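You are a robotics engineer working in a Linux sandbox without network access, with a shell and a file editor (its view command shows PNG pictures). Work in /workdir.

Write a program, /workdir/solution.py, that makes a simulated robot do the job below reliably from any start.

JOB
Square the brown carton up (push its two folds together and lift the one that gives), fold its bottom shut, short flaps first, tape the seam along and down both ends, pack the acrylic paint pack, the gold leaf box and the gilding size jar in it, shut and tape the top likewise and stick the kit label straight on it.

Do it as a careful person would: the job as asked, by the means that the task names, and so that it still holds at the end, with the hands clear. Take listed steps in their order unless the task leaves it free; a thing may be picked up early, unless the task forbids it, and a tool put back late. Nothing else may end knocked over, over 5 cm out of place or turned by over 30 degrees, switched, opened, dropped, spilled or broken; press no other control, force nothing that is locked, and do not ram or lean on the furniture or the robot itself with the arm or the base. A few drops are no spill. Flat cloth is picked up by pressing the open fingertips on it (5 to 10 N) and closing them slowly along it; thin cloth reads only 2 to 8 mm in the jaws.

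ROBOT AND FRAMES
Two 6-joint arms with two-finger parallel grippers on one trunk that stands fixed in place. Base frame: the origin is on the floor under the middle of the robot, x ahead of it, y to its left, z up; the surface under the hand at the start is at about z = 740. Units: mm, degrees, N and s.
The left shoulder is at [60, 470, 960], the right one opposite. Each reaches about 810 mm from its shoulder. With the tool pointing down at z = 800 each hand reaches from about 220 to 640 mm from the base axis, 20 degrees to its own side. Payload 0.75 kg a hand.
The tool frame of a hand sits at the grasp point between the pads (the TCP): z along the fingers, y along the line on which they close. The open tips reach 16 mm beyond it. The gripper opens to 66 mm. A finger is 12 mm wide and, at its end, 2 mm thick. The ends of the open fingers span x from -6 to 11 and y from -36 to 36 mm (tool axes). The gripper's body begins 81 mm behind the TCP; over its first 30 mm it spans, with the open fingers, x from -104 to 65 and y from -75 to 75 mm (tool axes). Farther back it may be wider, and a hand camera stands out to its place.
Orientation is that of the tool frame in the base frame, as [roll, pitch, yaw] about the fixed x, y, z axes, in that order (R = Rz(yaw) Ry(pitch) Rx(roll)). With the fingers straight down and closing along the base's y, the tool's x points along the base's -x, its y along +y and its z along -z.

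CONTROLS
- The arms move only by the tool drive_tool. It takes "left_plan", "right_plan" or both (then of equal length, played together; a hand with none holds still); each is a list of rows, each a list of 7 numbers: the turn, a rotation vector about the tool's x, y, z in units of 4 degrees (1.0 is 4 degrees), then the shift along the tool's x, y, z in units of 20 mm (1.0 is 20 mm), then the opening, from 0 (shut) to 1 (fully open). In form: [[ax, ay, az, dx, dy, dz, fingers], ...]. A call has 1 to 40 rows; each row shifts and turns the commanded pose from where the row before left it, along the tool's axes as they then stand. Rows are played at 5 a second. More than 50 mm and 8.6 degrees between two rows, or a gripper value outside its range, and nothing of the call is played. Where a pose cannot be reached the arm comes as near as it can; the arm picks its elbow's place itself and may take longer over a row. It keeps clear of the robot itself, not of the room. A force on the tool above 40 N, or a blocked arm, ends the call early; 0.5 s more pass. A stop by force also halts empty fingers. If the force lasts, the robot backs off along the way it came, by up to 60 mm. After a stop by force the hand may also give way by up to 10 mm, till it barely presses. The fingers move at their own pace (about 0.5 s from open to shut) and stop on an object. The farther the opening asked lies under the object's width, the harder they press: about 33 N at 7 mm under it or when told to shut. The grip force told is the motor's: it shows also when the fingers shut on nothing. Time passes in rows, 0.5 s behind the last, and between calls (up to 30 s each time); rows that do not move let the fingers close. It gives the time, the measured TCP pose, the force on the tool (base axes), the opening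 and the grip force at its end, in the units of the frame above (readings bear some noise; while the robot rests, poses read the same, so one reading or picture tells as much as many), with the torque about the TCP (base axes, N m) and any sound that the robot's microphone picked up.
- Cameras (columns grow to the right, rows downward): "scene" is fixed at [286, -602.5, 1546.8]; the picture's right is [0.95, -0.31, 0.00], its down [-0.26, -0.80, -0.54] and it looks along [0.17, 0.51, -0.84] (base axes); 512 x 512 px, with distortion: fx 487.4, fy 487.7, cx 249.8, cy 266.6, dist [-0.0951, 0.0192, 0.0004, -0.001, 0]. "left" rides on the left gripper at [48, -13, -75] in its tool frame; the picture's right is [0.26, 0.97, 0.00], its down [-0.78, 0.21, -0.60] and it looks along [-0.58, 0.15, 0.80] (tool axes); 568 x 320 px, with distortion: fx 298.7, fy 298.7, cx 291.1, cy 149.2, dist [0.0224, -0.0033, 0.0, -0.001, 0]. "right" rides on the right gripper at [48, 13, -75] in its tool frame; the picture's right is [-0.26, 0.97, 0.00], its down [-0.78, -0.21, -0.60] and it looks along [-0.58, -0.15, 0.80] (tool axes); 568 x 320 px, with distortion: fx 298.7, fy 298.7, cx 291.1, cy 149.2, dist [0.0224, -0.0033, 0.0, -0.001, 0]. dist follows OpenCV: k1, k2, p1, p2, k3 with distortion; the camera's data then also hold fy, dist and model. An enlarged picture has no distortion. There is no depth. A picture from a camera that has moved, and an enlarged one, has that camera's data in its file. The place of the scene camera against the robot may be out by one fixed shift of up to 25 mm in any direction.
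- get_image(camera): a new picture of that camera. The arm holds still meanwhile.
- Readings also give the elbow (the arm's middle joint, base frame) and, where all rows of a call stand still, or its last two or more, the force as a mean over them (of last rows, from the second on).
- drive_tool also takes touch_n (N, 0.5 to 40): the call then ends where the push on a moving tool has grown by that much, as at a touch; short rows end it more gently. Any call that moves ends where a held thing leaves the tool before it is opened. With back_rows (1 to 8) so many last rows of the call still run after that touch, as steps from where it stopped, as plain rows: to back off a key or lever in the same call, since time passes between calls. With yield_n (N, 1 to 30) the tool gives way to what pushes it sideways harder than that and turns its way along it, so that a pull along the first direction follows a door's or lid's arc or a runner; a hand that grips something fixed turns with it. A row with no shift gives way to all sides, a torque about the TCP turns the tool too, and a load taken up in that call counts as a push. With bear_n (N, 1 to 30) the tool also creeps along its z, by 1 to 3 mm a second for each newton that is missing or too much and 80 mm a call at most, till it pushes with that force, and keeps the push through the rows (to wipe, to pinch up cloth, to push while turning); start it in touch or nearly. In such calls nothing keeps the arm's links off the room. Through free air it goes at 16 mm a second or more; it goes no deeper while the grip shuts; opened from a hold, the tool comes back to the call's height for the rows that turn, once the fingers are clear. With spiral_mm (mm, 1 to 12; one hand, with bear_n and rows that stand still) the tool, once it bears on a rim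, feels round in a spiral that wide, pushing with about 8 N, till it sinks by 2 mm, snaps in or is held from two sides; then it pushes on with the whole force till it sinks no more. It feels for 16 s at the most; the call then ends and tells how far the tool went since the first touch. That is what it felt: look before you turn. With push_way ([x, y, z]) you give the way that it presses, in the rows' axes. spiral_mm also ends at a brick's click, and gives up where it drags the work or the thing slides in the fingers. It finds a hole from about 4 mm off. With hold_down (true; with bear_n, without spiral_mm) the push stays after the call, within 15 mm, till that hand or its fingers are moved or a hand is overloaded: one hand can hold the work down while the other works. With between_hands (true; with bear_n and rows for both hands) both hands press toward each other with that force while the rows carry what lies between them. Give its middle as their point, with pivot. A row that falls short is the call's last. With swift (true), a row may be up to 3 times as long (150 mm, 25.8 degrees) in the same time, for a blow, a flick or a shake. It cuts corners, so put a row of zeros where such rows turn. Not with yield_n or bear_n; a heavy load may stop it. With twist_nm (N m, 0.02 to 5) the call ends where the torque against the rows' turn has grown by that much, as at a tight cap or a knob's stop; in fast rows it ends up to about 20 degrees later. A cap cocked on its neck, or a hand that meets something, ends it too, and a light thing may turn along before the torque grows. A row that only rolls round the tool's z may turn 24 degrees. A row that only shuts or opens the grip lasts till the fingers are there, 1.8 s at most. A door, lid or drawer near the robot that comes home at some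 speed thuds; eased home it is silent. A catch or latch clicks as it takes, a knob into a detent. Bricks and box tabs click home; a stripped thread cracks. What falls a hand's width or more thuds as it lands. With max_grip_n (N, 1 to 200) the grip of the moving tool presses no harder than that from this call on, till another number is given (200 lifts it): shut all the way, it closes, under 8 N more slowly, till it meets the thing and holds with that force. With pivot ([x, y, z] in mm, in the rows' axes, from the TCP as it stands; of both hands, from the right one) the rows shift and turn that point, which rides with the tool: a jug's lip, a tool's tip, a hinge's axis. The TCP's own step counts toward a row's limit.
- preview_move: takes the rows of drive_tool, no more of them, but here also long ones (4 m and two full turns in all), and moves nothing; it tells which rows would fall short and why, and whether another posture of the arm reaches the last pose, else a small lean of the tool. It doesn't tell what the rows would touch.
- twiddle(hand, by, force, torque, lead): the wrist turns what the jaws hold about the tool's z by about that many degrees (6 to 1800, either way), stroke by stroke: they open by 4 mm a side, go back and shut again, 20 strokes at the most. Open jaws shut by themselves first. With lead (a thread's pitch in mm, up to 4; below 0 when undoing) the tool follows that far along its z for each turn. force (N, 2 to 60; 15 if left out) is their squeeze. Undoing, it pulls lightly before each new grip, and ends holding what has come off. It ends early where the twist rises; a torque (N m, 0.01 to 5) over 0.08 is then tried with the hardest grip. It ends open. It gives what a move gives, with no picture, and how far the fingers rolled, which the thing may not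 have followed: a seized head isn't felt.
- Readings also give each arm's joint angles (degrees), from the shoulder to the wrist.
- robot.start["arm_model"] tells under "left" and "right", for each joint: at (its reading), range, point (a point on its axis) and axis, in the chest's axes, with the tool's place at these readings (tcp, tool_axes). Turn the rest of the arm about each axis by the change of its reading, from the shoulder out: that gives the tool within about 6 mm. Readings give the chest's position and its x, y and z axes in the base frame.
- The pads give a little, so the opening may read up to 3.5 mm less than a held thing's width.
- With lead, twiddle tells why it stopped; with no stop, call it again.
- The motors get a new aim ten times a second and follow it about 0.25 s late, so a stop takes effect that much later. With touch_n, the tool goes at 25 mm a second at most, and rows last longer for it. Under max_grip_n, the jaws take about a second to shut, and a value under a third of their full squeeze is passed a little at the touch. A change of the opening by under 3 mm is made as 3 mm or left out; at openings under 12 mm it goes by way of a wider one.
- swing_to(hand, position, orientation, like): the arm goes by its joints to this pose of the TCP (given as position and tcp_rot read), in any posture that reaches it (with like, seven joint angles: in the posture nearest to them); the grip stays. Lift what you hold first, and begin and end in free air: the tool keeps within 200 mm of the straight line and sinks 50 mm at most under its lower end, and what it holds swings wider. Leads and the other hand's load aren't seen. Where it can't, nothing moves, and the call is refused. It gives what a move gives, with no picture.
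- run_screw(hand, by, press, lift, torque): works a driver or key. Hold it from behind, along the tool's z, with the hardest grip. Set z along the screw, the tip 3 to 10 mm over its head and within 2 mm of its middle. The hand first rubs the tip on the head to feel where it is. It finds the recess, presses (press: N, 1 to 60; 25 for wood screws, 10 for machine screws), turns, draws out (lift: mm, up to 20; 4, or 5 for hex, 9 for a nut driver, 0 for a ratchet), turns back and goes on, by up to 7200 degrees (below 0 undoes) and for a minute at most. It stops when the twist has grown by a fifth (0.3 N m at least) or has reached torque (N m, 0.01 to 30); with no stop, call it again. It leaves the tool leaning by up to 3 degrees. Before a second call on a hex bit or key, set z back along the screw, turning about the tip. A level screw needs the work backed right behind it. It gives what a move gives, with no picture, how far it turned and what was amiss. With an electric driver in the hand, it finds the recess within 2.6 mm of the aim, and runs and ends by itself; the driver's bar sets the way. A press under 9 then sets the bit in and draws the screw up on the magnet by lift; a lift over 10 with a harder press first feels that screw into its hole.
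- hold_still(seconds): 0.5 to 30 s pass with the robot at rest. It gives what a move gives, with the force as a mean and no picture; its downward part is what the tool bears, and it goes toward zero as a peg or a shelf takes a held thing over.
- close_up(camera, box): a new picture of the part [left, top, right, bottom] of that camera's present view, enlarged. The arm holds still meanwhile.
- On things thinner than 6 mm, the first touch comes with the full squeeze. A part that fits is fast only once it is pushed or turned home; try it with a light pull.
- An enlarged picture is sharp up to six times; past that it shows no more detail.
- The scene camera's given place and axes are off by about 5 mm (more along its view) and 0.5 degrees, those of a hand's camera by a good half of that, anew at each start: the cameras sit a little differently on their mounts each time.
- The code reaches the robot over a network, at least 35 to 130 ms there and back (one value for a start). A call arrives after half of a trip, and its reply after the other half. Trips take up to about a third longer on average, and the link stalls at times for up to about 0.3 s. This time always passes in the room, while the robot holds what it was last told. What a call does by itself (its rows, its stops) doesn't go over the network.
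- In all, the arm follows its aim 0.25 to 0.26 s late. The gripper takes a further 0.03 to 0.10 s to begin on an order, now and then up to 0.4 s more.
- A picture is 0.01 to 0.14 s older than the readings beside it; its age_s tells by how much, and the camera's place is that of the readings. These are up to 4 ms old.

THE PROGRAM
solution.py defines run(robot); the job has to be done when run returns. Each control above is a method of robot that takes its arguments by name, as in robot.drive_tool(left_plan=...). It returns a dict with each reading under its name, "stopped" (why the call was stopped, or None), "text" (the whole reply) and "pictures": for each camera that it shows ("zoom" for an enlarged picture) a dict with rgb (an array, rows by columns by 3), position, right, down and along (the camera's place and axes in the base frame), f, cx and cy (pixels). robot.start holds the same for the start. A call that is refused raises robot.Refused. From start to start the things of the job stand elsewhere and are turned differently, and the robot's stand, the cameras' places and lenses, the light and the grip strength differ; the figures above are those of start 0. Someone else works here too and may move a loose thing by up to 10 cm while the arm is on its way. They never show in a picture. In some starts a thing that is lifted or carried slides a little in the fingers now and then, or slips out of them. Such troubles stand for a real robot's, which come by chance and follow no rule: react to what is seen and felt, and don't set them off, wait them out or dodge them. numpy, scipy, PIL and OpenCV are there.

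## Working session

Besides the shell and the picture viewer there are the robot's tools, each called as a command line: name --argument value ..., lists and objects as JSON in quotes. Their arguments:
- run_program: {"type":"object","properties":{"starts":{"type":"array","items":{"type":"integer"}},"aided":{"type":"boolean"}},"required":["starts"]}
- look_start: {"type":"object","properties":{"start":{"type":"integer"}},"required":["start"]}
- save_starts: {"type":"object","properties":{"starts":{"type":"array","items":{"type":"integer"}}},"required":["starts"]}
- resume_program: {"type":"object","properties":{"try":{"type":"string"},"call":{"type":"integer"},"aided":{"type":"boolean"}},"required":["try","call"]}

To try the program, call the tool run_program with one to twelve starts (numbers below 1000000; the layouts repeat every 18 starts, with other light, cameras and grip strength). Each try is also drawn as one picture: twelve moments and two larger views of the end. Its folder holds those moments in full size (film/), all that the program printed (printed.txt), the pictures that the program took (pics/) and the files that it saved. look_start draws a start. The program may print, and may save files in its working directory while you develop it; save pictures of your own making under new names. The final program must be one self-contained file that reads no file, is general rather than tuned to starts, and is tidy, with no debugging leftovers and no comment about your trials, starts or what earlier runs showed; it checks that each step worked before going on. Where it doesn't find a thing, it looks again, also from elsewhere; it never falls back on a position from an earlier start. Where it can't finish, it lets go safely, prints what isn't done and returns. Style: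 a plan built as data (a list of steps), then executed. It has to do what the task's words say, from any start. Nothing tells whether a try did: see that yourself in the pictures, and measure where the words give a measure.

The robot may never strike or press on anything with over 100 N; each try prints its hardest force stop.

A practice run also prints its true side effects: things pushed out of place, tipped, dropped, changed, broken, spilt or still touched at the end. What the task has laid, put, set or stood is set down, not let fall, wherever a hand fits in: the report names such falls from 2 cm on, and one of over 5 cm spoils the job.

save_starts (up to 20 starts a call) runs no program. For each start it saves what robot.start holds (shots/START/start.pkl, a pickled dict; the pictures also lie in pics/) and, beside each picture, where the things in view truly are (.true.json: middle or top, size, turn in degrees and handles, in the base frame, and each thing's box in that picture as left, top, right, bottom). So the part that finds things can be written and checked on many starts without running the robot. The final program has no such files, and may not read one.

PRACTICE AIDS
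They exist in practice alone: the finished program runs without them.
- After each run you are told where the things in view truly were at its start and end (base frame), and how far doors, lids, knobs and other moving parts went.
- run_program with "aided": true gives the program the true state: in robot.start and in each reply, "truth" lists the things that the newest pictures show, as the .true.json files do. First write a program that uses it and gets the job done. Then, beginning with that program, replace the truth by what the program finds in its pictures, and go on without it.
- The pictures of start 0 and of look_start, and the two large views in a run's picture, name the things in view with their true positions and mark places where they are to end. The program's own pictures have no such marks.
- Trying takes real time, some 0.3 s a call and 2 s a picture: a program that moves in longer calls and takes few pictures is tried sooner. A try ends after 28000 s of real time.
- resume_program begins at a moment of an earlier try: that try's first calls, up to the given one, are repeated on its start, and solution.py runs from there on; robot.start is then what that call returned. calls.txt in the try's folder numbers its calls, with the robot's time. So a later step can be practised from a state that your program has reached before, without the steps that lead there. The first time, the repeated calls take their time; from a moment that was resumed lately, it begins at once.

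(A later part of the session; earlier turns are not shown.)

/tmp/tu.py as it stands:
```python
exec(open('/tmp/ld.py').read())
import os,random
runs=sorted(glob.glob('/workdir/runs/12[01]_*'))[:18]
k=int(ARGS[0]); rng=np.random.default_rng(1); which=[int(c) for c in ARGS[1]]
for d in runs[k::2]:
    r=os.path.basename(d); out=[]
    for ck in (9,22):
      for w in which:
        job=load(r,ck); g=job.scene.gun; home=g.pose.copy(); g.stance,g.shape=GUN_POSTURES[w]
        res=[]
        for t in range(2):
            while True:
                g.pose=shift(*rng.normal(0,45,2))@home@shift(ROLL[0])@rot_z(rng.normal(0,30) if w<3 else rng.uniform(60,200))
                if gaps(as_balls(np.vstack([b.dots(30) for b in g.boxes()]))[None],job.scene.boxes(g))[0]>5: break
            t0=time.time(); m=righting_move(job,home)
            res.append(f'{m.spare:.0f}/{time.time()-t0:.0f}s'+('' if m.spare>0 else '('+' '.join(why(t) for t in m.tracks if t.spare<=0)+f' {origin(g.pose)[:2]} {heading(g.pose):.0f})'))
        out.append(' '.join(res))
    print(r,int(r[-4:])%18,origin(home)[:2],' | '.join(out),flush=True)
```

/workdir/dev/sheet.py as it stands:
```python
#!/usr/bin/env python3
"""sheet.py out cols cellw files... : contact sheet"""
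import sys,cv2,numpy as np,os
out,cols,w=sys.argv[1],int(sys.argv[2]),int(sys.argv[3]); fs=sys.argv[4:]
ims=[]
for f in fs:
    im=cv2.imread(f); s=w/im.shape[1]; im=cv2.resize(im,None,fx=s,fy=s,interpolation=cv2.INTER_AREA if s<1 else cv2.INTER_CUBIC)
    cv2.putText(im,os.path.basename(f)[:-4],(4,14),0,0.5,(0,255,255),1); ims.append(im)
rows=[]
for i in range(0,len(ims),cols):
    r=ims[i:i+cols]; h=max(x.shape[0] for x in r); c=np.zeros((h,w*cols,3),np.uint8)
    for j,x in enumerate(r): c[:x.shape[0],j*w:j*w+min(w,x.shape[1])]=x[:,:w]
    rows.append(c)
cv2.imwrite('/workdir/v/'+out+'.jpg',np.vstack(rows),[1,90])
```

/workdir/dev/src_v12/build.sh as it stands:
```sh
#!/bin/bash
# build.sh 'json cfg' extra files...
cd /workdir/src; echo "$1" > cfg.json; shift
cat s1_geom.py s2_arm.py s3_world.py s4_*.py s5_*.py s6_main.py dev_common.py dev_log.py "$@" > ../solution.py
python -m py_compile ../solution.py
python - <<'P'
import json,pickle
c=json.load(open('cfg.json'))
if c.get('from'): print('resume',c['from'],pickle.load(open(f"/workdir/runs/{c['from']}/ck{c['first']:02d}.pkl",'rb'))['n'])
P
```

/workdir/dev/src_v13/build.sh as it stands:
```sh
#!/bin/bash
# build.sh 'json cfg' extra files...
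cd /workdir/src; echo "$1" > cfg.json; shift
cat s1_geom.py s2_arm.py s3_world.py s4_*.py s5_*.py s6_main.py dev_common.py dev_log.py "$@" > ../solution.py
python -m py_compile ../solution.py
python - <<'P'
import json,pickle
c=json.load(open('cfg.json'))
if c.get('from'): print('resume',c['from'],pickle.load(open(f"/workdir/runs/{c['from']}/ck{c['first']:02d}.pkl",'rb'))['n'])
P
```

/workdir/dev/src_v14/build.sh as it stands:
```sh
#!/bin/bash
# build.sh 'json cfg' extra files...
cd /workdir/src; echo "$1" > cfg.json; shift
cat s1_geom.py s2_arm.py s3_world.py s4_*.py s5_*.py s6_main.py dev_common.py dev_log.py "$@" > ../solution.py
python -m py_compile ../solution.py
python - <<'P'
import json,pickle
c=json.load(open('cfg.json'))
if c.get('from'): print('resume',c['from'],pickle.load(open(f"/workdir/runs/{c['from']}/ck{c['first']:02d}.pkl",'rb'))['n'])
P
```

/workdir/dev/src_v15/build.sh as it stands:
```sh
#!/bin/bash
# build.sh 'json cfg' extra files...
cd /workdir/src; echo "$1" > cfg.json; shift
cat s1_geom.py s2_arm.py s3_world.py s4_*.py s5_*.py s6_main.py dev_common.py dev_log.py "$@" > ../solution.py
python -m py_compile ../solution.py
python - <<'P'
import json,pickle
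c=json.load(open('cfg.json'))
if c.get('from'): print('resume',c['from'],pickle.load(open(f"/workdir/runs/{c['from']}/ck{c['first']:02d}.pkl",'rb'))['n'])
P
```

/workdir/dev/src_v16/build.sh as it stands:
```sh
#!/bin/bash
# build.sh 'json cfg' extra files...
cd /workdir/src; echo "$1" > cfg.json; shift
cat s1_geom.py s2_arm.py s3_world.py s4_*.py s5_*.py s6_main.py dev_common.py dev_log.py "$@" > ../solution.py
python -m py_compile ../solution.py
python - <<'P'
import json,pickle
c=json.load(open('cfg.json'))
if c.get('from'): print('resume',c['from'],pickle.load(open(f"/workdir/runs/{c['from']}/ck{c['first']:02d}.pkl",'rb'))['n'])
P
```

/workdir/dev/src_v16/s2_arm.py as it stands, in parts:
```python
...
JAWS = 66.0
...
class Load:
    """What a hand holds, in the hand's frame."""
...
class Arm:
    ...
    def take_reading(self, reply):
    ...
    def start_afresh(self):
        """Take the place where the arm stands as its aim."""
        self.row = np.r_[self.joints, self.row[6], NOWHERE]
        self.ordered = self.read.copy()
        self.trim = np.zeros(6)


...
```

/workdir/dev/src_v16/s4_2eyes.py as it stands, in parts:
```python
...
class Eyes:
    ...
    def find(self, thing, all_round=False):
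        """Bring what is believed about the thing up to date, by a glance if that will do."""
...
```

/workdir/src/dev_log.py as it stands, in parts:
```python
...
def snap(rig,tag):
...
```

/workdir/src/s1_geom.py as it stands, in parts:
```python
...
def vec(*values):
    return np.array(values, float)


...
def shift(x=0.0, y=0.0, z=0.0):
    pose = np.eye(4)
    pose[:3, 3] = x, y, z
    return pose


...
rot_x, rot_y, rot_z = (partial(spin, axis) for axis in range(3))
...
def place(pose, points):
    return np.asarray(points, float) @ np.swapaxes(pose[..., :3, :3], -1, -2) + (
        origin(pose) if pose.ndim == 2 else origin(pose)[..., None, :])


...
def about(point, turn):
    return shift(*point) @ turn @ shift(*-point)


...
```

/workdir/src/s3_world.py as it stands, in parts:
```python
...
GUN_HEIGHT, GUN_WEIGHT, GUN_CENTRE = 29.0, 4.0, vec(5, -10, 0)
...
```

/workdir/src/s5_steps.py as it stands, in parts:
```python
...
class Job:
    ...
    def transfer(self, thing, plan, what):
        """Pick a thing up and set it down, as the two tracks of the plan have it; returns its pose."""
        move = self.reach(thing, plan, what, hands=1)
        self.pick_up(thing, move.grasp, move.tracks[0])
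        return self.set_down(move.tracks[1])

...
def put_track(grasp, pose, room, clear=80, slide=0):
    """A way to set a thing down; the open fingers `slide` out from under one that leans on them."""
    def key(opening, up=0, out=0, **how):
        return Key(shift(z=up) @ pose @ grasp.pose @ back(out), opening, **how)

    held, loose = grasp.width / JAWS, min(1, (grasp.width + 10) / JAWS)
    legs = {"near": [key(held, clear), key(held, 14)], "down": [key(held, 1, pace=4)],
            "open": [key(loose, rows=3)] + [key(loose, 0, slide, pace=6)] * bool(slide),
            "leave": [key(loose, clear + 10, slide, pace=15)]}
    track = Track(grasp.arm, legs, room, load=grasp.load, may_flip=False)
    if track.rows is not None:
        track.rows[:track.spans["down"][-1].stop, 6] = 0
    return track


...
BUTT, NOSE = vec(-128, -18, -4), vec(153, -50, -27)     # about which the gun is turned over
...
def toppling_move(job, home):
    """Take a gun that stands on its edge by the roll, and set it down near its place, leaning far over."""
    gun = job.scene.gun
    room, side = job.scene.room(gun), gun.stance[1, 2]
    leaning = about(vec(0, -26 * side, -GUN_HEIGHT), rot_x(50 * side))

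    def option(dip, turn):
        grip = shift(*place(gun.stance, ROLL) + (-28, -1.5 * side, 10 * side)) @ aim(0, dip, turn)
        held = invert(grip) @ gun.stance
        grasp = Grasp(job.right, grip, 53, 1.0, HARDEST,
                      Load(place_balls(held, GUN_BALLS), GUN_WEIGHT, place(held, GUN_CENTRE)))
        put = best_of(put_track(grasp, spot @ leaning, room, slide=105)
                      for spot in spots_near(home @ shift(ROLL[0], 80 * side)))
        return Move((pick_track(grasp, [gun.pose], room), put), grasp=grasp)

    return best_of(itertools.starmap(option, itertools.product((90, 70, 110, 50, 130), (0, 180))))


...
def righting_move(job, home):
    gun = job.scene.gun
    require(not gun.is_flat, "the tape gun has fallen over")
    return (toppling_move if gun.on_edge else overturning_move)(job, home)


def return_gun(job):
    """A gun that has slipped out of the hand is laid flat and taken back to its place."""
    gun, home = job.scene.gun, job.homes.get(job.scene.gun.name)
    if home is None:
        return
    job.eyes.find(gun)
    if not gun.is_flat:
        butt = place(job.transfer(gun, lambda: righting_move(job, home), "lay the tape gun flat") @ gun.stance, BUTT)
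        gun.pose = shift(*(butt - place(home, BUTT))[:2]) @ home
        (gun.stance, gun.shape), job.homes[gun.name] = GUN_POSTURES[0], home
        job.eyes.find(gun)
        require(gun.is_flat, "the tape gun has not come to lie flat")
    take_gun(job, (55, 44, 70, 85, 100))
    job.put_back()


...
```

View /workdir/v/a.jpg

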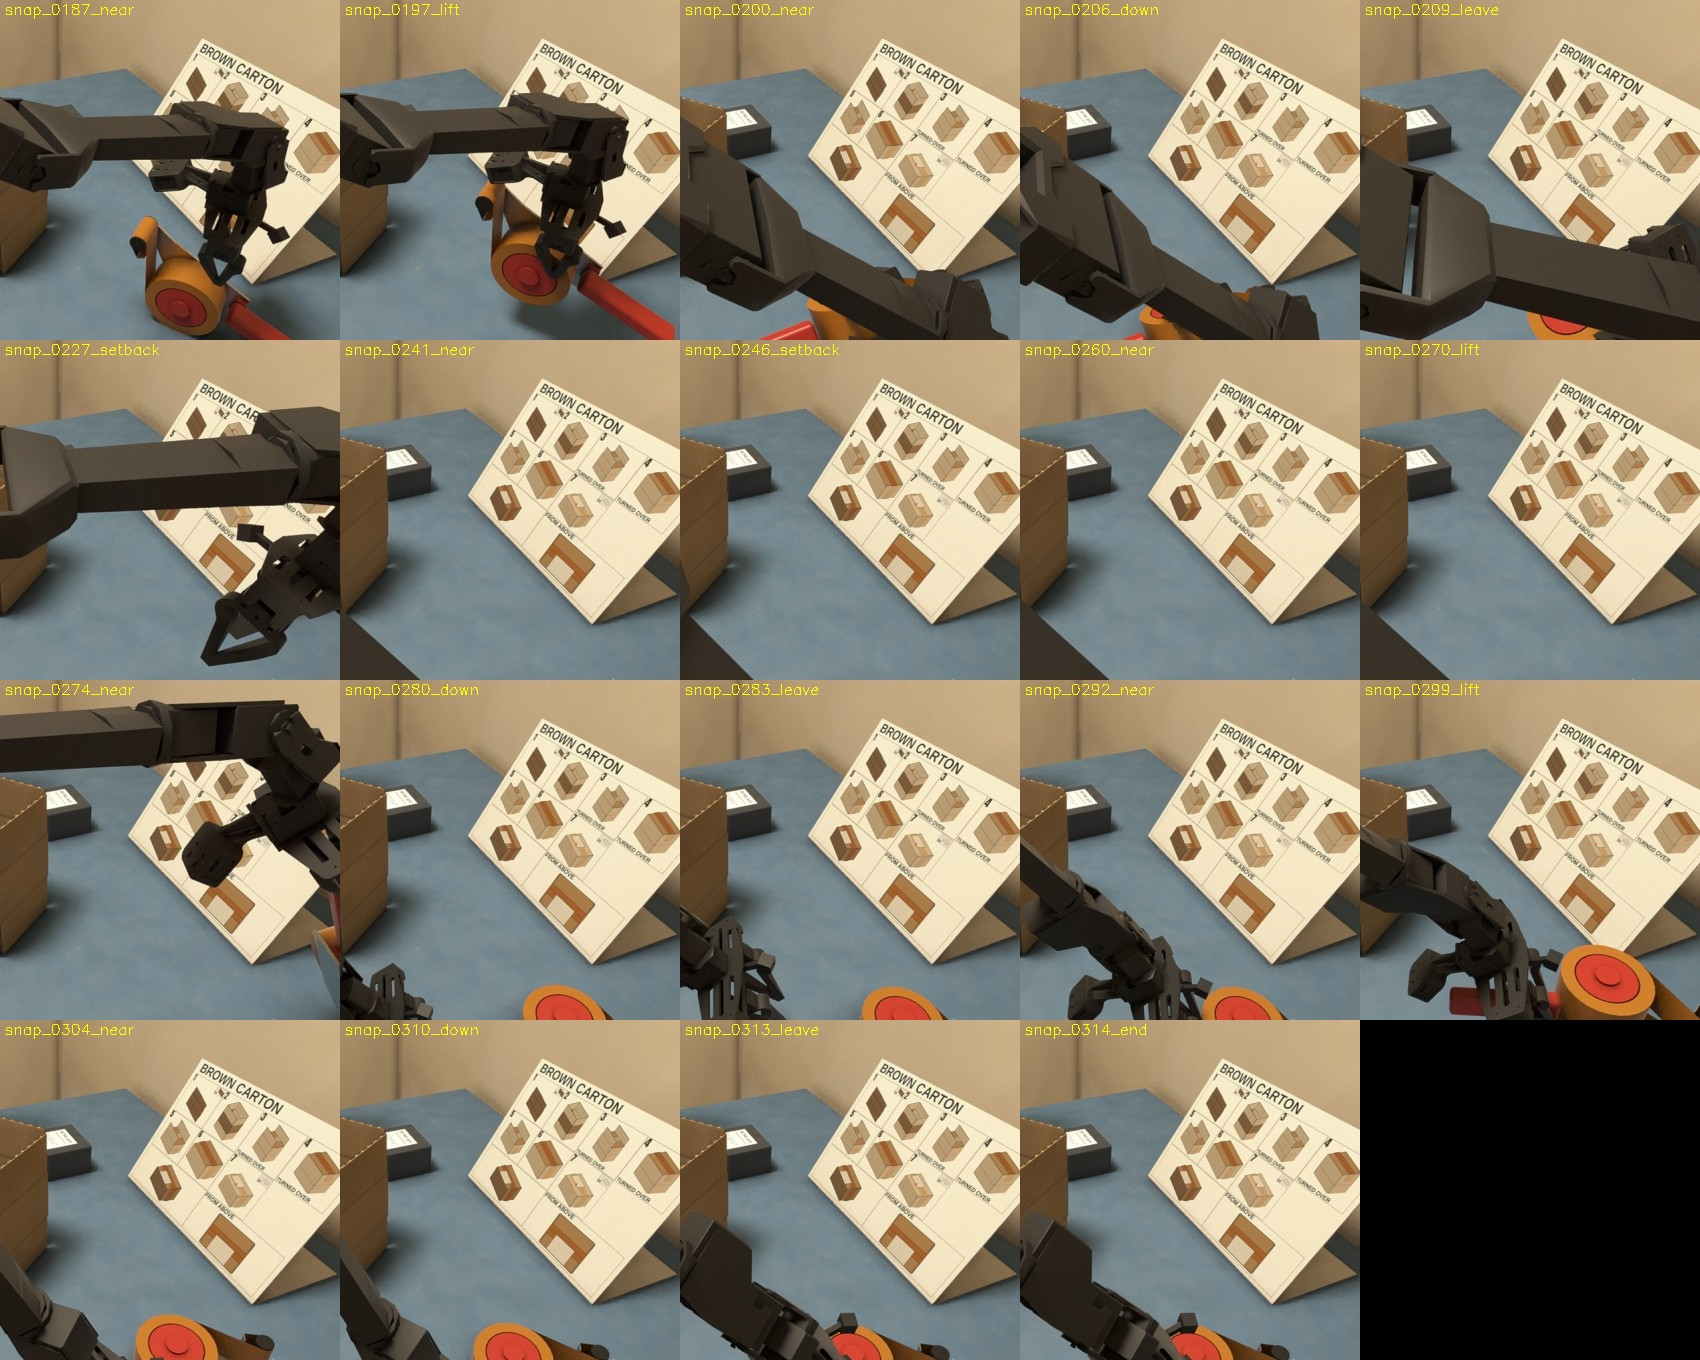

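```bash
cd /workdir/src; cat > ../dev/p4.py <<'E'

def prepare(job,robot):
    for a in job.rig.arms:
        a.take_reading(robot.start); a.row[6]=a.width/JAWS; a.start_afresh(); a.load=Load()
    job.homes['tape gun']=job.scene.gun.pose
def experiment(job):
    gun,home=job.scene.gun,job.homes['tape gun']; job.eyes.find(gun)
    job.transfer(gun, lambda: righting_move(job, home), "lay the tape gun flat")
    snap(job.rig,'end')
E
./build.sh '{"rec":0,"setbacks":3,"from":"119_start3012","first":6,"upto":6,"snap":["down","open","leave"],"split":["open"],"hands":["right"],"zoom":[280,280,512,512],"mute":[],"watch":["red tape gun"]}' ../dev/p4.py; diff <(sed -n '/^def put_track/,/^def work_room/p' ../dev/src_v16/s5_steps.py) <(sed -n '/^def put_track/,/^def work_room/p' s5_steps.py); grep -A1 -E " open  " ../runs/119_start30{07,08,10,12,17}/log.txt | grep -E "w6[2-6]" | cut -c1-140
```

```text
resume 119_start3012 178
../runs/119_start3007/log.txt:   289 open     r [ 512 -522  841] e[1.1 1.7 1. ] r1.2 F[-1  2 -3] w63.9
../runs/119_start3007/log.txt:   381 open     r [ 512 -524  842] e[0.3 2.1 1.2] r0.9 F[-1  2 -4] w64.4
../runs/119_start3008/log.txt:   283 open     r [ 489 -457  841] e[-0.3  0.4  0.7] r0.3 F[-12   4   2] w64.1
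../runs/119_start3010/log.txt:   281 open     r [ 497 -536  839] e[ 0.9  2.9 -1.5] r0.4 F[-6  4  0] w63.8
../runs/119_start3012/log.txt:   241 open     r [ 491 -485  842] e[ 1.2 -1.4  1.8] r0.4 F[-3  2 -2] w64.1
../runs/119_start3017/log.txt:   281 open     r [ 436 -681  843] e[2.1 0.8 2.9] r0.3 F[-8  8  2] w64.1
../runs/119_start3017/log.txt:   371 open     r [ 440 -683  841] e[ 1.2 -0.8  0.6] r0.4 F[-8 10  2] w64.4
```

resume_program --try "119_start3012" --call 198 --aided true

```text
start 3012: the program ran to its end; ended at 542 s after 34 calls; force stops 0; side effects: none; picture: runs/131_start3012/film.png
truly, at the start (base frame, mm): brown carton middle [460.0, -75.0, 742.0], turned -90.0 degrees; acrylic paint pack middle [429.0, 318.0, 754.0], turned 0.0 degrees; brown carton inside top [415.0, -75.0, 818.0], turned -90.0 degrees; gold leaf box middle [557.0, 266.0, 756.0], turned -24.0 degrees; gilding size jar middle [459.0, 165.0, 760.0], turned -56.0 degrees; kit label middle [555.0, 140.0, 815.0], turned -90.0 degrees; brown carton front bottom flap middle [371.0, -75.0, 742.0], turned to 0.0 degrees (shut 90.0, open 0.0); brown carton left bottom flap middle [375.0, -45.0, 748.0], turned to 0.0 degrees (shut 90.0, open 0.0); brown carton back bottom flap middle [371.0, -225.0, 751.0], turned to 0.0 degrees (shut 90.0, open 0.0); brown carton right bottom flap middle [375.0, -255.0, 744.0], turned to -0.0 degrees (shut 90.0, open 0.0); brown carton left wall middle [460.0, -45.0, 748.0], turned to 2.0 degrees (shut 90.0, open 0.0); label feeder middle [581.0, 140.0, 777.0], turned -90.0 degrees; brown carton back wall middle [460.0, -225.0, 751.0], turned to 178.0 degrees (shut 90.0, open 0.0); brown carton right wall middle [460.0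, -255.0, 744.0], turned to 2.0 degrees (shut 90.0, open 0.0); brown carton left top flap middle [545.0, -45.0, 748.0], turned to 0.0 degrees (shut 90.0, open 0.0); brown carton front top flap middle [549.0, -75.0, 742.0], turned to 0.0 degrees (shut 90.0, open 0.0)
truly, at the end (base frame, mm): brown carton middle [260.0, -135.0, 866.0], turned -51.0 degrees; brown carton inside top [320.0, -87.0, 911.0], turned -51.0 degrees; gold leaf box middle [557.0, 266.0, 756.0], turned -24.0 degrees; kit label middle [555.0, 140.0, 815.0], turned -90.0 degrees; brown carton left bottom flap middle [254.0, -6.0, 951.0], turned to 0.0 degrees (shut 90.0, open 0.0); brown carton back bottom flap middle [383.0, -42.0, 955.0], turned to 0.0 degrees (shut 90.0, open 0.0); brown carton front bottom flap middle [260.0, -135.0, 955.0], turned to 0.5 degrees (shut 90.0, open 0.0); brown carton right bottom flap middle [389.0, -172.0, 951.0], turned to -0.0 degrees (shut 90.0, open 0.0); red tape gun middle [474.0, -454.0, 769.0], turned -4.0 degrees; brown carton left wall middle [254.0, -6.0, 866.0], turned to 87.8 degrees (shut 90.0, open 0.0); brown carton back wall middle [383.0, -42.0, 866.0], turned to 92.2 degrees (shut 90.0, open 0.0); brown carton right wall middle [389.0, -172.0, 866.0], turned to 87.8 degrees (shut 90.0, open 0.0); brown carton left top flap middle [254.0, -6.0, 782.0], turned to 0.0 degrees (shut 90.0, open 0.0); brown carton back top flap middle [383.0, -42.0, 778.0], turned to -1.3 degrees (shut 90.0, open 0.0); brown carton front top flap middle [261.0, -134.0, 778.0], turned to 1.4 degrees (shut 90.0, open 0.0); brown carton right top flap middle [388.0, -171.0, 782.0], turned to 1.3 degrees (shut 90.0, open 0.0)
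truly, parts that move: brown carton front bottom flap turns from 90 (shut) to 0 (open) degrees: 0 at the start, 0 to 0.5 on the way, 0.5 at the end; brown carton left bottom flap turns from 90 (shut) to 0 (open) degrees: 0 at the start, 0 to 0 on the way, 0 at the end; brown carton back bottom flap turns from 90 (shut) to 0 (open) degrees: 0 at the start, 0 to 0 on the way, 0 at the end; brown carton right bottom flap turns from 90 (shut) to 0 (open) degrees: -0 at the start, -0 to -0 on the way, -0 at the end; brown carton left wall turns from 90 (shut) to 0 (open) degrees: 2 at the start, 2 to 87.8 on the way, 87.8 at the end; brown carton back wall turns from 90 (shut) to 0 (open) degrees: 178 at the start, 92.2 to 178 on the way, 92.2 at the end; brown carton right wall turns from 90 (shut) to 0 (open) degrees: 2 at the start, 2 to 87.8 on the way, 87.8 at the end; brown carton left top flap turns from 90 (shut) to 0 (open) degrees: 0 at the start, 0 to 0 on the way, 0 at the end
```

```bash
cd /workdir/runs/131_start3012; cut -c1-170 log.txt | grep -v -E "gun true|in hand" | tail -n 14; python /workdir/dev/sheet.py a 4 440 snap_*.jpg
```

```text
   190 in       r [ 583 -417  802] e[-1.2 -0.7 -0.2] r0.2 F[1 1 3] w65.5
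   191 shut     r [ 583 -417  801] e[-0.9 -0.8 -0.7] r0.3 F[7 2 6] w53.6
   192 lift     r [ 582 -417  873] e[-1.9 -1.4 -9.4] r1.1 F[  1   1 -10] w53.6
   194 near     r [ 489 -441  829] e[ 7.4 -2.3 16.7] r1.5 F[ 0  0 -1] w53.6
   199 down     r [ 484 -438  803] e[2.4 0.6 3.1] r0.3 F[-9  3 -1] w53.6
       true [[470.0, -434.0, 796.0], -7.0, 40]
   202 open     r [ 485 -439  802] e[ 4.  -0.1  3.6] r0.9 F[-8  3  1] w63.2
       true [[470.0, -431.0, 788.0], -7.0, 39]
   205 open     r [ 500 -516  870] e[4.6 1.9 4.3] r1.2 F[-9  5  1] w63.0
       true [[474.0, -454.0, 769.0], -4.0, 0]
   208 leave    r [ 500 -518  962] e[4.7 0.3 6.1] r1.2 F[-1  0 -5] w63.0
       true [[474.0, -454.0, 769.0], -4.0, 0]
       true [[474.0, -454.0, 769.0], -4.0, 0]
end 212 {'left': 0.3, 'right': 33.2} real 62
```

View /workdir/v/a.jpg

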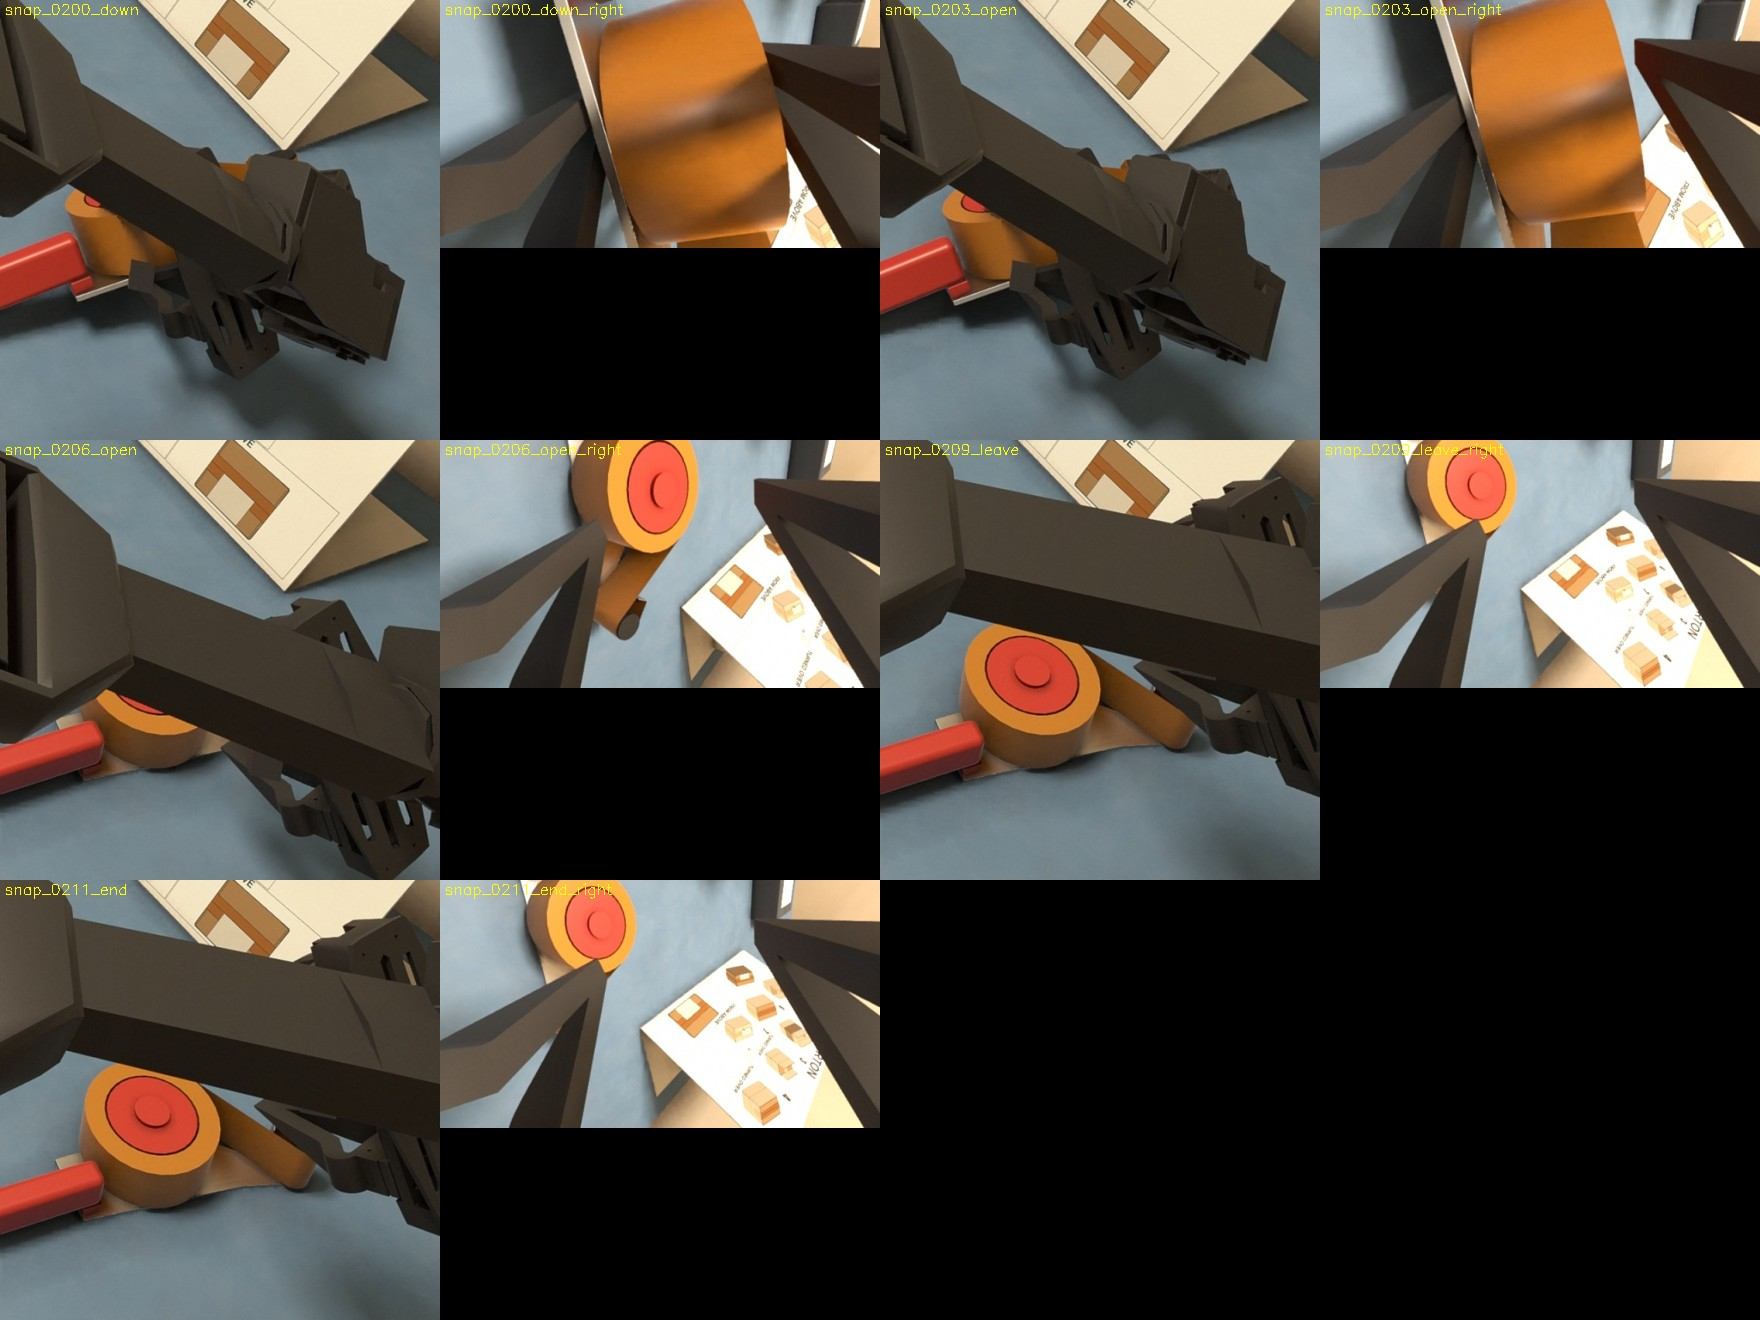

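```bash
cd /workdir/runs; for r in 119_start3012 119_start3007 119_start3017; do grep -B14 -A3 -m1 -E " open  .*w6[2-6]" $r/log.txt | grep -E "down|open|leave|true \[|shut" | cut -c1-120; echo; done; grep -E "down|open|leave|true \[|shut" 129_start4039/log.txt | head -12 | cut -c1-120;  sed -n '/^def toppling_move/,/^def return_gun/p' ../dev/src_v16/s5_steps.py
```

```text
   232 shut     r [ 584 -416  805] e[ 0.8 -1.2  3.5] r0.6 F[ 1 -1  5] w53.6
       true [[586.0, -429.0, 789.0], 129.0, 90]
   239 down     r [ 476 -438  800] e[-0.5 -1.8  0.3] r0.4 F[-9  3 -1] w53.6
       true [[461.0, -431.0, 792.0], -1.0, 39]
   241 open     r [ 491 -485  842] e[ 1.2 -1.4  1.8] r0.4 F[-3  2 -2] w64.1
       true [[462.0, -436.0, 769.0], -6.0, 0]
   243 leave    r [ 490 -486  931] e[ 0.3 -2.   0.5] r0.5 F[-1  2 -5] w64.1

   278 shut     r [ 571 -408  805] e[ 3.9 -2.7  3.3] r1.0 F[ 3 -1  5] w53.7
       true [[575.0, -420.0, 789.0], 126.0, 90]
   287 down     r [ 505 -475  801] e[ 0.2 -0.4  1.5] r0.4 F[-6  2  0] w53.7
       true [[498.0, -468.0, 792.0], -10.0, 39]
   289 open     r [ 512 -522  841] e[1.1 1.7 1. ] r1.2 F[-1  2 -3] w63.9
       true [[498.0, -490.0, 769.0], -13.0, 0]
   291 leave    r [ 512 -523  931] e[1.6 1.5 0.5] r0.9 F[ 0  0 -5] w63.9

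   271 shut     r [ 528 -393  804] e[0.2 2.3 2. ] r0.7 F[-1  0  4] w53.6
       true [[531.0, -398.0, 789.0], 126.0, 90]
   279 down     r [ 441 -634  802] e[ 1.2 -1.7  2.2] r0.7 F[-4  4 -1] w53.6
       true [[430.0, -615.0, 794.0], -23.0, 40]
   281 open     r [ 436 -681  843] e[2.1 0.8 2.9] r0.3 F[-8  8  2] w64.1
       true [[425.0, -628.0, 769.0], -27.0, 0]
   283 leave    r [ 434 -681  931] e[0.5 0.9 0.5] r0.4 F[-1  0 -5] w64.1

       true [[475.0, -429.0, 786.0], 1.0, 90]
   398 shut     r [ 484 -427  789] e[-0.5 -2.7 -1.1] r0.3 F[ 4 -1  6] w53.8
       true [[474.0, -432.0, 862.0], 1.0, 90]
       true [[497.0, -476.0, 813.0], -1.0, 40]
   408 down     r [ 508 -472  795] e[0.3 0.8 3. ] r0.5 F[-7 -3  0] w53.8
       true [[498.0, -478.0, 794.0], -1.0, 40]
   410 open     r [ 518 -393  863] e[ 1.5 -0.4  4.7] r0.5 F[-10  -5   1] w62.6
   411 leave    r [ 516 -393  953] e[-0.7  0.1  4.7] r0.4 F[ 0  0 -5] w62.6
       true [[505.0, -457.0, 769.0], -2.0, 0]
       true [[505.0, -457.0, 769.0], -2.0, 0]
   425 shut     r [ 479 -471  759] e[ 1.  -1.2 -0.2] r0.4 F[-4  1  3] w21.6
       true [[503.0, -465.0, 871.0], -15.0, 0]
def toppling_move(job, home):
    """Take a gun that stands on its edge by the roll, and set it down near its place, leaning far over."""
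    gun, foot = job.scene.gun, shift(0, -26, -GUN_HEIGHT)
    require(gun.on_edge, "the tape gun has fallen over")
    room, leaning = job.scene.room(gun), foot @ rot_x(50) @ invert(foot)
    spots = [shift(x, y) @ home @ shift(ROLL[0], 80) @ rot_z(turn)
             for y, x, turn in itertools.product((0, -60, 60, -120, 120), (0, -40, 40), (0, -30))]

    def option(dip, turn):
        grip = shift(-28, -1.5, 62 - GUN_HEIGHT) @ aim(0, dip, turn)
        held = invert(grip) @ ON_EDGE
        grasp = Grasp(job.right, grip, 54, 1.0, HARDEST,
                      Load(place_balls(held, GUN_BALLS), GUN_WEIGHT, place(held, GUN_CENTRE)))
        put = best_of(put_track(grasp, spot @ leaning, room, slide=105) for spot in spots)
        return Move((pick_track(grasp, [gun.pose], room), put), grasp=grasp)

    return best_of(itertools.starmap(option, itertools.product((90, 70, 110, 50, 130), (0, 180))))


def return_gun(job):
```

```bash
cd /workdir/src; export OMP_NUM_THREADS=1 OPENBLAS_NUM_THREADS=1; python - <<'E'
s=open('s5_steps.py').read()
s=s.replace("""    held, loose = grasp.width / JAWS, min(1, (grasp.width + 10) / JAWS)
""","""    held, loose = grasp.width / JAWS, min(1, (grasp.width + 10 + slide) / JAWS)
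""")
s=s.replace("""    leaning = about(vec(0, -26 * side, -GUN_HEIGHT), rot_x(50 * side))
""","""    leaning = shift(z=-7) @ about(vec(0, -26 * side, -GUN_HEIGHT), rot_x(47 * side))
""")
s=s.replace("""        butt = place(job.transfer(gun, lambda: righting_move(job, home), "lay the tape gun flat") @ gun.stance, BUTT)
        gun.pose = shift(*(butt - place(home, BUTT))[:2]) @ home
""","""        laid = job.transfer(gun, lambda: righting_move(job, home), "lay the tape gun flat") @ gun.stance
        gun.pose = shift(*(place(laid, BUTT) - place(home, BUTT))[:2]) @ home
""")
open('s5_steps.py','w').write(s)
E
(timeout 500 python /tmp/tu.py 0 12 > /tmp/o0.txt 2>&1 & timeout 500 python /tmp/tu.py 1 12 > /tmp/o1.txt 2>&1; wait); cat /tmp/o0.txt /tmp/o1.txt | cut -c1-230
./build.sh '{"rec":0,"setbacks":3,"from":"119_start3012","first":6,"upto":6,"snap":["down","leave"],"zoom":[280,280,512,512],"mute":[],"watch":["red tape gun"]}' ../dev/p4.py
```

```text
120_start4014 0 [ 462.9 -550.6] 12/0s 12/0s | 12/0s 12/0s | 12/0s 12/0s | 12/0s 12/0s
120_start4016 2 [ 470.7 -434.7] 12/0s 12/0s | 12/0s 12/0s | 12/0s 12/0s | 12/0s 12/0s
120_start4018 4 [ 486.1 -513.1] 12/0s 12/0s | 12/0s 12/0s | 12/0s 12/0s | 12/0s 12/0s
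120_start4020 6 [ 480.4 -457.5] 12/0s 12/0s | 12/0s 12/0s | 12/0s 12/0s | 12/0s 12/0s
120_start4022 8 [ 473.9 -459.3] 12/0s 12/0s | 12/0s 12/0s | 12/0s 12/0s | 12/0s 12/0s
120_start4024 10 [ 481.9 -469. ] 12/0s 12/0s | 12/0s 12/0s | 12/0s 12/0s | 12/0s 12/0s
121_start4026 12 [ 487.  -563.4] 12/0s 12/0s | 12/0s 12/0s | 12/0s 12/0s | 12/0s 12/0s
121_start4028 14 [ 528.  -611.9] 12/0s 12/0s | 12/0s 12/0s | 12/0s 12/0s | 12/0s 12/0s
121_start4030 16 [ 473.6 -463. ] 12/0s 12/0s | 12/0s 12/0s | 12/0s 12/0s | 12/0s 12/0s
120_start4015 1 [ 544.3 -502.9] 12/0s 12/0s | 12/0s 12/0s | 12/0s 12/0s | 12/0s 12/0s
120_start4017 3 [ 443.5 -471.5] 12/0s 12/0s | 12/0s 12/0s | 12/0s 12/0s | 12/0s 12/0s
120_start4019 5 [ 532.3 -386.8] 12/0s 12/0s | 12/0s 12/0s | 12/0s 12/0s | 12/0s 12/0s
120_start4021 7 [ 507.4 -380.2] 12/0s 12/0s | 12/0s 12/0s | 12/0s 12/0s | 12/0s 12/0s
120_start4023 9 [ 491.7 -592.2] 12/0s 12/0s | 12/0s 12/0s | 12/0s 12/0s | 12/0s 12/0s
120_start4025 11 [ 433.6 -647.9] 12/0s 12/0s | 12/0s 12/0s | 12/0s 12/0s | 12/0s 12/0s
121_start4027 13 [ 432.8 -511.8] 12/0s 12/0s | 12/0s 12/0s | 12/0s 12/0s | 12/0s 12/0s
121_start4029 15 [ 481.9 -566.1] 12/0s 12/0s | 12/0s 12/0s | 12/0s 12/0s | 12/0s 12/0s
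121_start4031 17 [ 455.3 -483.6] 12/0s 12/0s | 12/0s 12/0s | 12/0s 12/0s | 12/0s 12/0s
resume 119_start3012 178
```

resume_program --try "119_start3012" --call 198 --aided true

```text
start 3012: the program ran to its end; ended at 545 s after 29 calls; force stops 0; side effects: none; picture: runs/132_start3012/film.png
truly, at the start (base frame, mm): brown carton middle [460.0, -75.0, 742.0], turned -90.0 degrees; acrylic paint pack middle [429.0, 318.0, 754.0], turned 0.0 degrees; brown carton inside top [415.0, -75.0, 818.0], turned -90.0 degrees; gold leaf box middle [557.0, 266.0, 756.0], turned -24.0 degrees; gilding size jar middle [459.0, 165.0, 760.0], turned -56.0 degrees; kit label middle [555.0, 140.0, 815.0], turned -90.0 degrees; brown carton front bottom flap middle [371.0, -75.0, 742.0], turned to 0.0 degrees (shut 90.0, open 0.0); brown carton left bottom flap middle [375.0, -45.0, 748.0], turned to 0.0 degrees (shut 90.0, open 0.0); brown carton back bottom flap middle [371.0, -225.0, 751.0], turned to 0.0 degrees (shut 90.0, open 0.0); brown carton right bottom flap middle [375.0, -255.0, 744.0], turned to -0.0 degrees (shut 90.0, open 0.0); brown carton left wall middle [460.0, -45.0, 748.0], turned to 2.0 degrees (shut 90.0, open 0.0); label feeder middle [581.0, 140.0, 777.0], turned -90.0 degrees; brown carton back wall middle [460.0, -225.0, 751.0], turned to 178.0 degrees (shut 90.0, open 0.0); brown carton right wall middle [460.0, -255.0, 744.0], turned to 2.0 degrees (shut 90.0, open 0.0); brown carton left top flap middle [545.0, -45.0, 748.0], turned to 0.0 degrees (shut 90.0, open 0.0); brown carton front top flap middle [549.0, -75.0, 742.0], turned to 0.0 degrees (shut 90.0, open 0.0)
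truly, at the end (base frame, mm): brown carton middle [260.0, -135.0, 866.0], turned -51.0 degrees; brown carton inside top [320.0, -87.0, 911.0], turned -51.0 degrees; gold leaf box middle [557.0, 266.0, 756.0], turned -24.0 degrees; kit label middle [555.0, 140.0, 815.0], turned -90.0 degrees; brown carton left bottom flap middle [254.0, -6.0, 951.0], turned to 0.0 degrees (shut 90.0, open 0.0); brown carton back bottom flap middle [383.0, -42.0, 955.0], turned to 0.0 degrees (shut 90.0, open 0.0); brown carton front bottom flap middle [260.0, -135.0, 955.0], turned to 0.5 degrees (shut 90.0, open 0.0); brown carton right bottom flap middle [389.0, -172.0, 951.0], turned to -0.0 degrees (shut 90.0, open 0.0); red tape gun middle [473.0, -437.0, 769.0], turned -11.0 degrees; brown carton left wall middle [254.0, -6.0, 866.0], turned to 87.8 degrees (shut 90.0, open 0.0); brown carton back wall middle [383.0, -42.0, 866.0], turned to 92.2 degrees (shut 90.0, open 0.0); brown carton right wall middle [389.0, -172.0, 866.0], turned to 87.8 degrees (shut 90.0, open 0.0); brown carton left top flap middle [254.0, -6.0, 782.0], turned to 0.0 degrees (shut 90.0, open 0.0); brown carton back top flap middle [383.0, -42.0, 778.0], turned to -1.3 degrees (shut 90.0, open 0.0); brown carton front top flap middle [261.0, -134.0, 778.0], turned to 1.4 degrees (shut 90.0, open 0.0); brown carton right top flap middle [388.0, -171.0, 782.0], turned to 1.3 degrees (shut 90.0, open 0.0)
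truly, parts that move: brown carton front bottom flap turns from 90 (shut) to 0 (open) degrees: 0 at the start, 0 to 0.5 on the way, 0.5 at the end; brown carton left bottom flap turns from 90 (shut) to 0 (open) degrees: 0 at the start, 0 to 0 on the way, 0 at the end; brown carton back bottom flap turns from 90 (shut) to 0 (open) degrees: 0 at the start, 0 to 0 on the way, 0 at the end; brown carton right bottom flap turns from 90 (shut) to 0 (open) degrees: -0 at the start, -0 to -0 on the way, -0 at the end; brown carton left wall turns from 90 (shut) to 0 (open) degrees: 2 at the start, 2 to 87.8 on the way, 87.8 at the end; brown carton back wall turns from 90 (shut) to 0 (open) degrees: 178 at the start, 92.2 to 178 on the way, 92.2 at the end; brown carton right wall turns from 90 (shut) to 0 (open) degrees: 2 at the start, 2 to 87.8 on the way, 87.8 at the end; brown carton left top flap turns from 90 (shut) to 0 (open) degrees: 0 at the start, 0 to 0 on the way, 0 at the end
```

```bash
cd /workdir/runs/132_start3012; cut -c1-170 log.txt | grep -v -E "gun true|in hand" | tail -n 8; cd /workdir/src; ./build.sh '{"rec":1,"setbacks":3,"from":"123_start4039","first":9,"upto":10,"snap":["down","leave"],"zoom":[200,100,512,412],"mute":[],"watch":["red tape gun"]}' ../dev/p1.py
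```

```text
   197 near     r [ 488 -439  824] e[ 7.5 -2.5 17.2] r1.6 F[2 0 0] w53.6
   202 down     r [ 483 -435  799] e[1.7 0.7 4.7] r0.5 F[-10   1   5] w53.6
       true [[469.0, -428.0, 790.0], -6.0, 43]
   204 open     r [ 497 -509  867] e[2.9 2.4 2. ] r0.8 F[-2  2 -4] w65.9
   205 leave    r [ 498 -512  961] e[ 3.4 -0.5  5.9] r1.2 F[ 2 -1 -4] w65.9
       true [[473.0, -437.0, 769.0], -11.0, 0]
       true [[473.0, -437.0, 769.0], -11.0, 0]
end 207 {'left': 0.3, 'right': 33.4} real 62
resume 123_start4039 357
```

resume_program --try "122_start4039" --call 315 --aided true

```text
start 4039: the program ran to its end; ended at 942 s after 107 calls; force stops 0; side effects: none; picture: runs/133_start4039/film.png
truly, at the start (base frame, mm): acrylic paint pack middle [398.0, 305.0, 754.0], turned -95.0 degrees; brown carton inside top [478.0, -11.0, 818.0], turned -97.0 degrees; gold leaf box middle [350.0, 167.0, 756.0], turned -64.0 degrees; gilding size jar middle [547.0, 320.0, 760.0], turned -120.0 degrees; kit label middle [585.0, 182.0, 815.0], turned -67.0 degrees; brown carton back bottom flap middle [415.0, -154.0, 751.0], turned to 0.0 degrees (shut 90.0, open 0.0); brown carton front bottom flap middle [434.0, -5.0, 742.0], turned to 0.0 degrees (shut 90.0, open 0.0); brown carton left bottom flap middle [441.0, 24.0, 748.0], turned to 0.0 degrees (shut 90.0, open 0.0); brown carton back wall middle [503.0, -165.0, 751.0], turned to 178.0 degrees (shut 90.0, open 0.0); brown carton right wall middle [499.0, -195.0, 744.0], turned to 2.0 degrees (shut 90.0, open 0.0); brown carton left wall middle [526.0, 14.0, 748.0], turned to 2.0 degrees (shut 90.0, open 0.0); label feeder middle [609.0, 193.0, 777.0], turned -67.0 degrees; brown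 carton back top flap middle [591.0, -176.0, 751.0], turned to 0.0 degrees (shut 90.0, open 0.0); brown carton front top flap middle [610.0, -27.0, 742.0], turned to 0.0 degrees (shut 90.0, open 0.0); brown carton left top flap middle [610.0, 3.0, 748.0], turned to 0.0 degrees (shut 90.0, open 0.0); red tape gun middle [497.0, -381.0, 769.0], turned -1.0 degrees
truly, at the end (base frame, mm): brown carton middle [317.0, -191.0, 866.0], turned -55.0 degrees; acrylic paint pack middle [398.0, 305.0, 754.0], turned -95.0 degrees; brown carton inside top [380.0, -147.0, 911.0], turned -55.0 degrees; gold leaf box middle [326.0, 460.0, 756.0], turned 90.0 degrees; gilding size jar middle [547.0, 320.0, 760.0], turned -120.0 degrees; kit label middle [585.0, 182.0, 815.0], turned -67.0 degrees; red tape gun middle [493.0, -384.0, 769.0], turned -7.0 degrees; brown carton right wall middle [443.0, -237.0, 866.0], turned to 87.4 degrees (shut 90.0, open 0.0); brown carton right top flap middle [443.0, -237.0, 782.0], turned to -0.0 degrees (shut 90.0, open 0.0); brown carton right bottom flap middle [423.0, -205.0, 913.0], turned to 90.0 degrees (shut 90.0, open 0.0); label feeder middle [609.0, 193.0, 777.0], turned -67.0 degrees; brown carton front bottom flap middle [348.0, -169.0, 917.0], turned to 90.3 degrees (shut 90.0, open 0.0); brown carton front top flap middle [317.0, -191.0, 778.0], turned to -0.1 degrees (shut 90.0, open 0.0); brown carton back bottom flap middle [415.0, -130.0, 917.0], turned to 90.3 degrees (shut 90.0, open 0.0); brown carton back wall middle [447.0, -108.0, 866.0], turned to 92.6 degrees (shut 90.0, open 0.0); brown carton back top flap middle [446.0, -108.0, 778.0], turned to 0.3 degrees (shut 90.0, open 0.0)
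truly, parts that move: brown carton back bottom flap turns from 90 (shut) to 0 (open) degrees: 0 at the start, 0 to 90.3 on the way, 90.3 at the end; brown carton front bottom flap turns from 90 (shut) to 0 (open) degrees: 0 at the start, 0 to 90.3 on the way, 90.3 at the end; brown carton left bottom flap turns from 90 (shut) to 0 (open) degrees: 0 at the start, 0 to 90 on the way, 90 at the end; brown carton back wall turns from 90 (shut) to 0 (open) degrees: 178 at the start, 92.6 to 178 on the way, 92.6 at the end; brown carton right wall turns from 90 (shut) to 0 (open) degrees: 2 at the start, 2 to 87.4 on the way, 87.4 at the end; brown carton left wall turns from 90 (shut) to 0 (open) degrees: 2 at the start, 2 to 87.4 on the way, 87.4 at the end; brown carton back top flap turns from 90 (shut) to 0 (open) degrees: 0 at the start, 0 to 0.3 on the way, 0.3 at the end; brown carton front top flap turns from 90 (shut) to 0 (open) degrees: 0 at the start, -0.1 to 0 on the way, -0.1 at the end
Setback at 'have the tape gun in its place': a move was stopped: stopped in row 7 (right hand): the held thing left the tool; the commanded pose is now the measured one
```

```bash
cd /workdir/runs/133_start4039; cut -c1-170 log.txt | grep -v -E "gun true|in hand" | tail -n 32
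```

```text
       true [[506.0, -463.0, 769.0], -8.0, 0]
     408 find None [222/285 d0.6 n6 p2] tape gun [ 509.9 -459.1] -8 err [3.9 3.9] 0.2
     414 confirm True [144/196 d0.7 n1 p2] tape gun [ 510.1 -459.2] -8 err [4.1 3.8] 0.3
   417 near     r [ 479 -471  805] e[0.9 1.7 5.9] r0.9 F[1 0 4] w37.0
     420 confirm True [115/157 d0.8 n1 p2] tape gun [ 509.7 -459.1] -7 err [3.7 3.9] 0.7
   423 in       r [ 478 -473  759] e[ 0.  -0.3 -0.4] r0.1 F[-4  1  5] w37.0
   424 shut     r [ 478 -473  758] e[ 0.6 -0.3 -1.1] r0.2 F[-4  0  5] w21.6
      STOP stopped in row 7 (right hand): the held thing left the tool; the commanded pose is now the measured one
   425 lift     r [ 480 -473  862] e[0. 0. 0.] r0.0 F[2 0 0] w0.0
!! Setback at 'have the tape gun in its place': a move was stopped: stopped in row 7 (right hand): the held thing left the tool; the commanded pose is now the measured on
       true [[488.0, -509.0, 769.0], 2.0, 0]
   427 away     r [ 441 -465  920] e[ 3.9 -2.   7.2] r1.3 F[ 6  0 -3] w12.0
   428 away     l [469 208 971] e[ 0.4 -1.9 30.2] r3.7 F[0 0 1] w65.9
     428 find None [190/235 d0.6 n6 p2] tape gun [ 492.  -504.7] 2 err [4.  4.3] -0.3
== 9 have the tape gun in its place (call 430, t 880, real 204)
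     430 find None [185/236 d0.6 n6 p2] tape gun [ 492.3 -504.7] 2 err [4.3 4.3] -0.3
     432 find None [188/235 d0.7 n6 p2] tape gun [ 492.4 -504.5] 2 err [4.4 4.5] -0.3
     436 confirm False [162/189 d0.8 n1 p2] tape gun [ 492.6 -505.5] 3 err [4.6 3.5] 0.9
     438 find None [162/191 d0.8 n2 p2] tape gun [ 492.5 -505.4] 3 err [4.5 3.6] 0.9
     441 confirm True [144/169 d0.8 n1 p2] tape gun [ 492.5 -505. ] 2 err [4.5 4. ] 0.4
   444 near     r [ 465 -525  804] e[ 3.6 -0.2  6.3] r0.8 F[2 0 4] w35.9
     448 confirm True [129/167 d0.9 n1 p2] tape gun [ 492.4 -505.2] 3 err [4.4 3.8] 1.1
   451 in       r [ 462 -522  757] e[ 0.6  3.  -0.8] r0.6 F[-4  0  5] w35.9
   452 shut     r [ 464 -522  757] e[ 2.7  2.4 -0.8] r0.9 F[-4  0  5] w21.6
   453 lift     r [ 461 -520  855] e[-0.   4.5 -2.9] r0.9 F[  0   1 -10] w21.6
   457 near     r [ 474 -395  777] e[ 5.3 -0.2  5.9] r0.9 F[-1 -1  3] w21.8
   460 down     r [ 466 -395  758] e[-3.  -0.2 -0.9] r0.5 F[-5  0  5] w21.6
       true [[493.0, -384.0, 770.0], -7.0, 1]
   462 open     r [ 465 -396  755] e[-3.5 -1.4 -2.9] r0.8 F[-5 -1  2] w31.7
   463 leave    r [ 473 -394  851] e[4.3 0.4 3.7] r0.8 F[-1 -1 -5] w31.7
       true [[493.0, -384.0, 769.0], -7.0, 0]
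end 464 {'left': 0.2, 'right': 33.4} real 267
```

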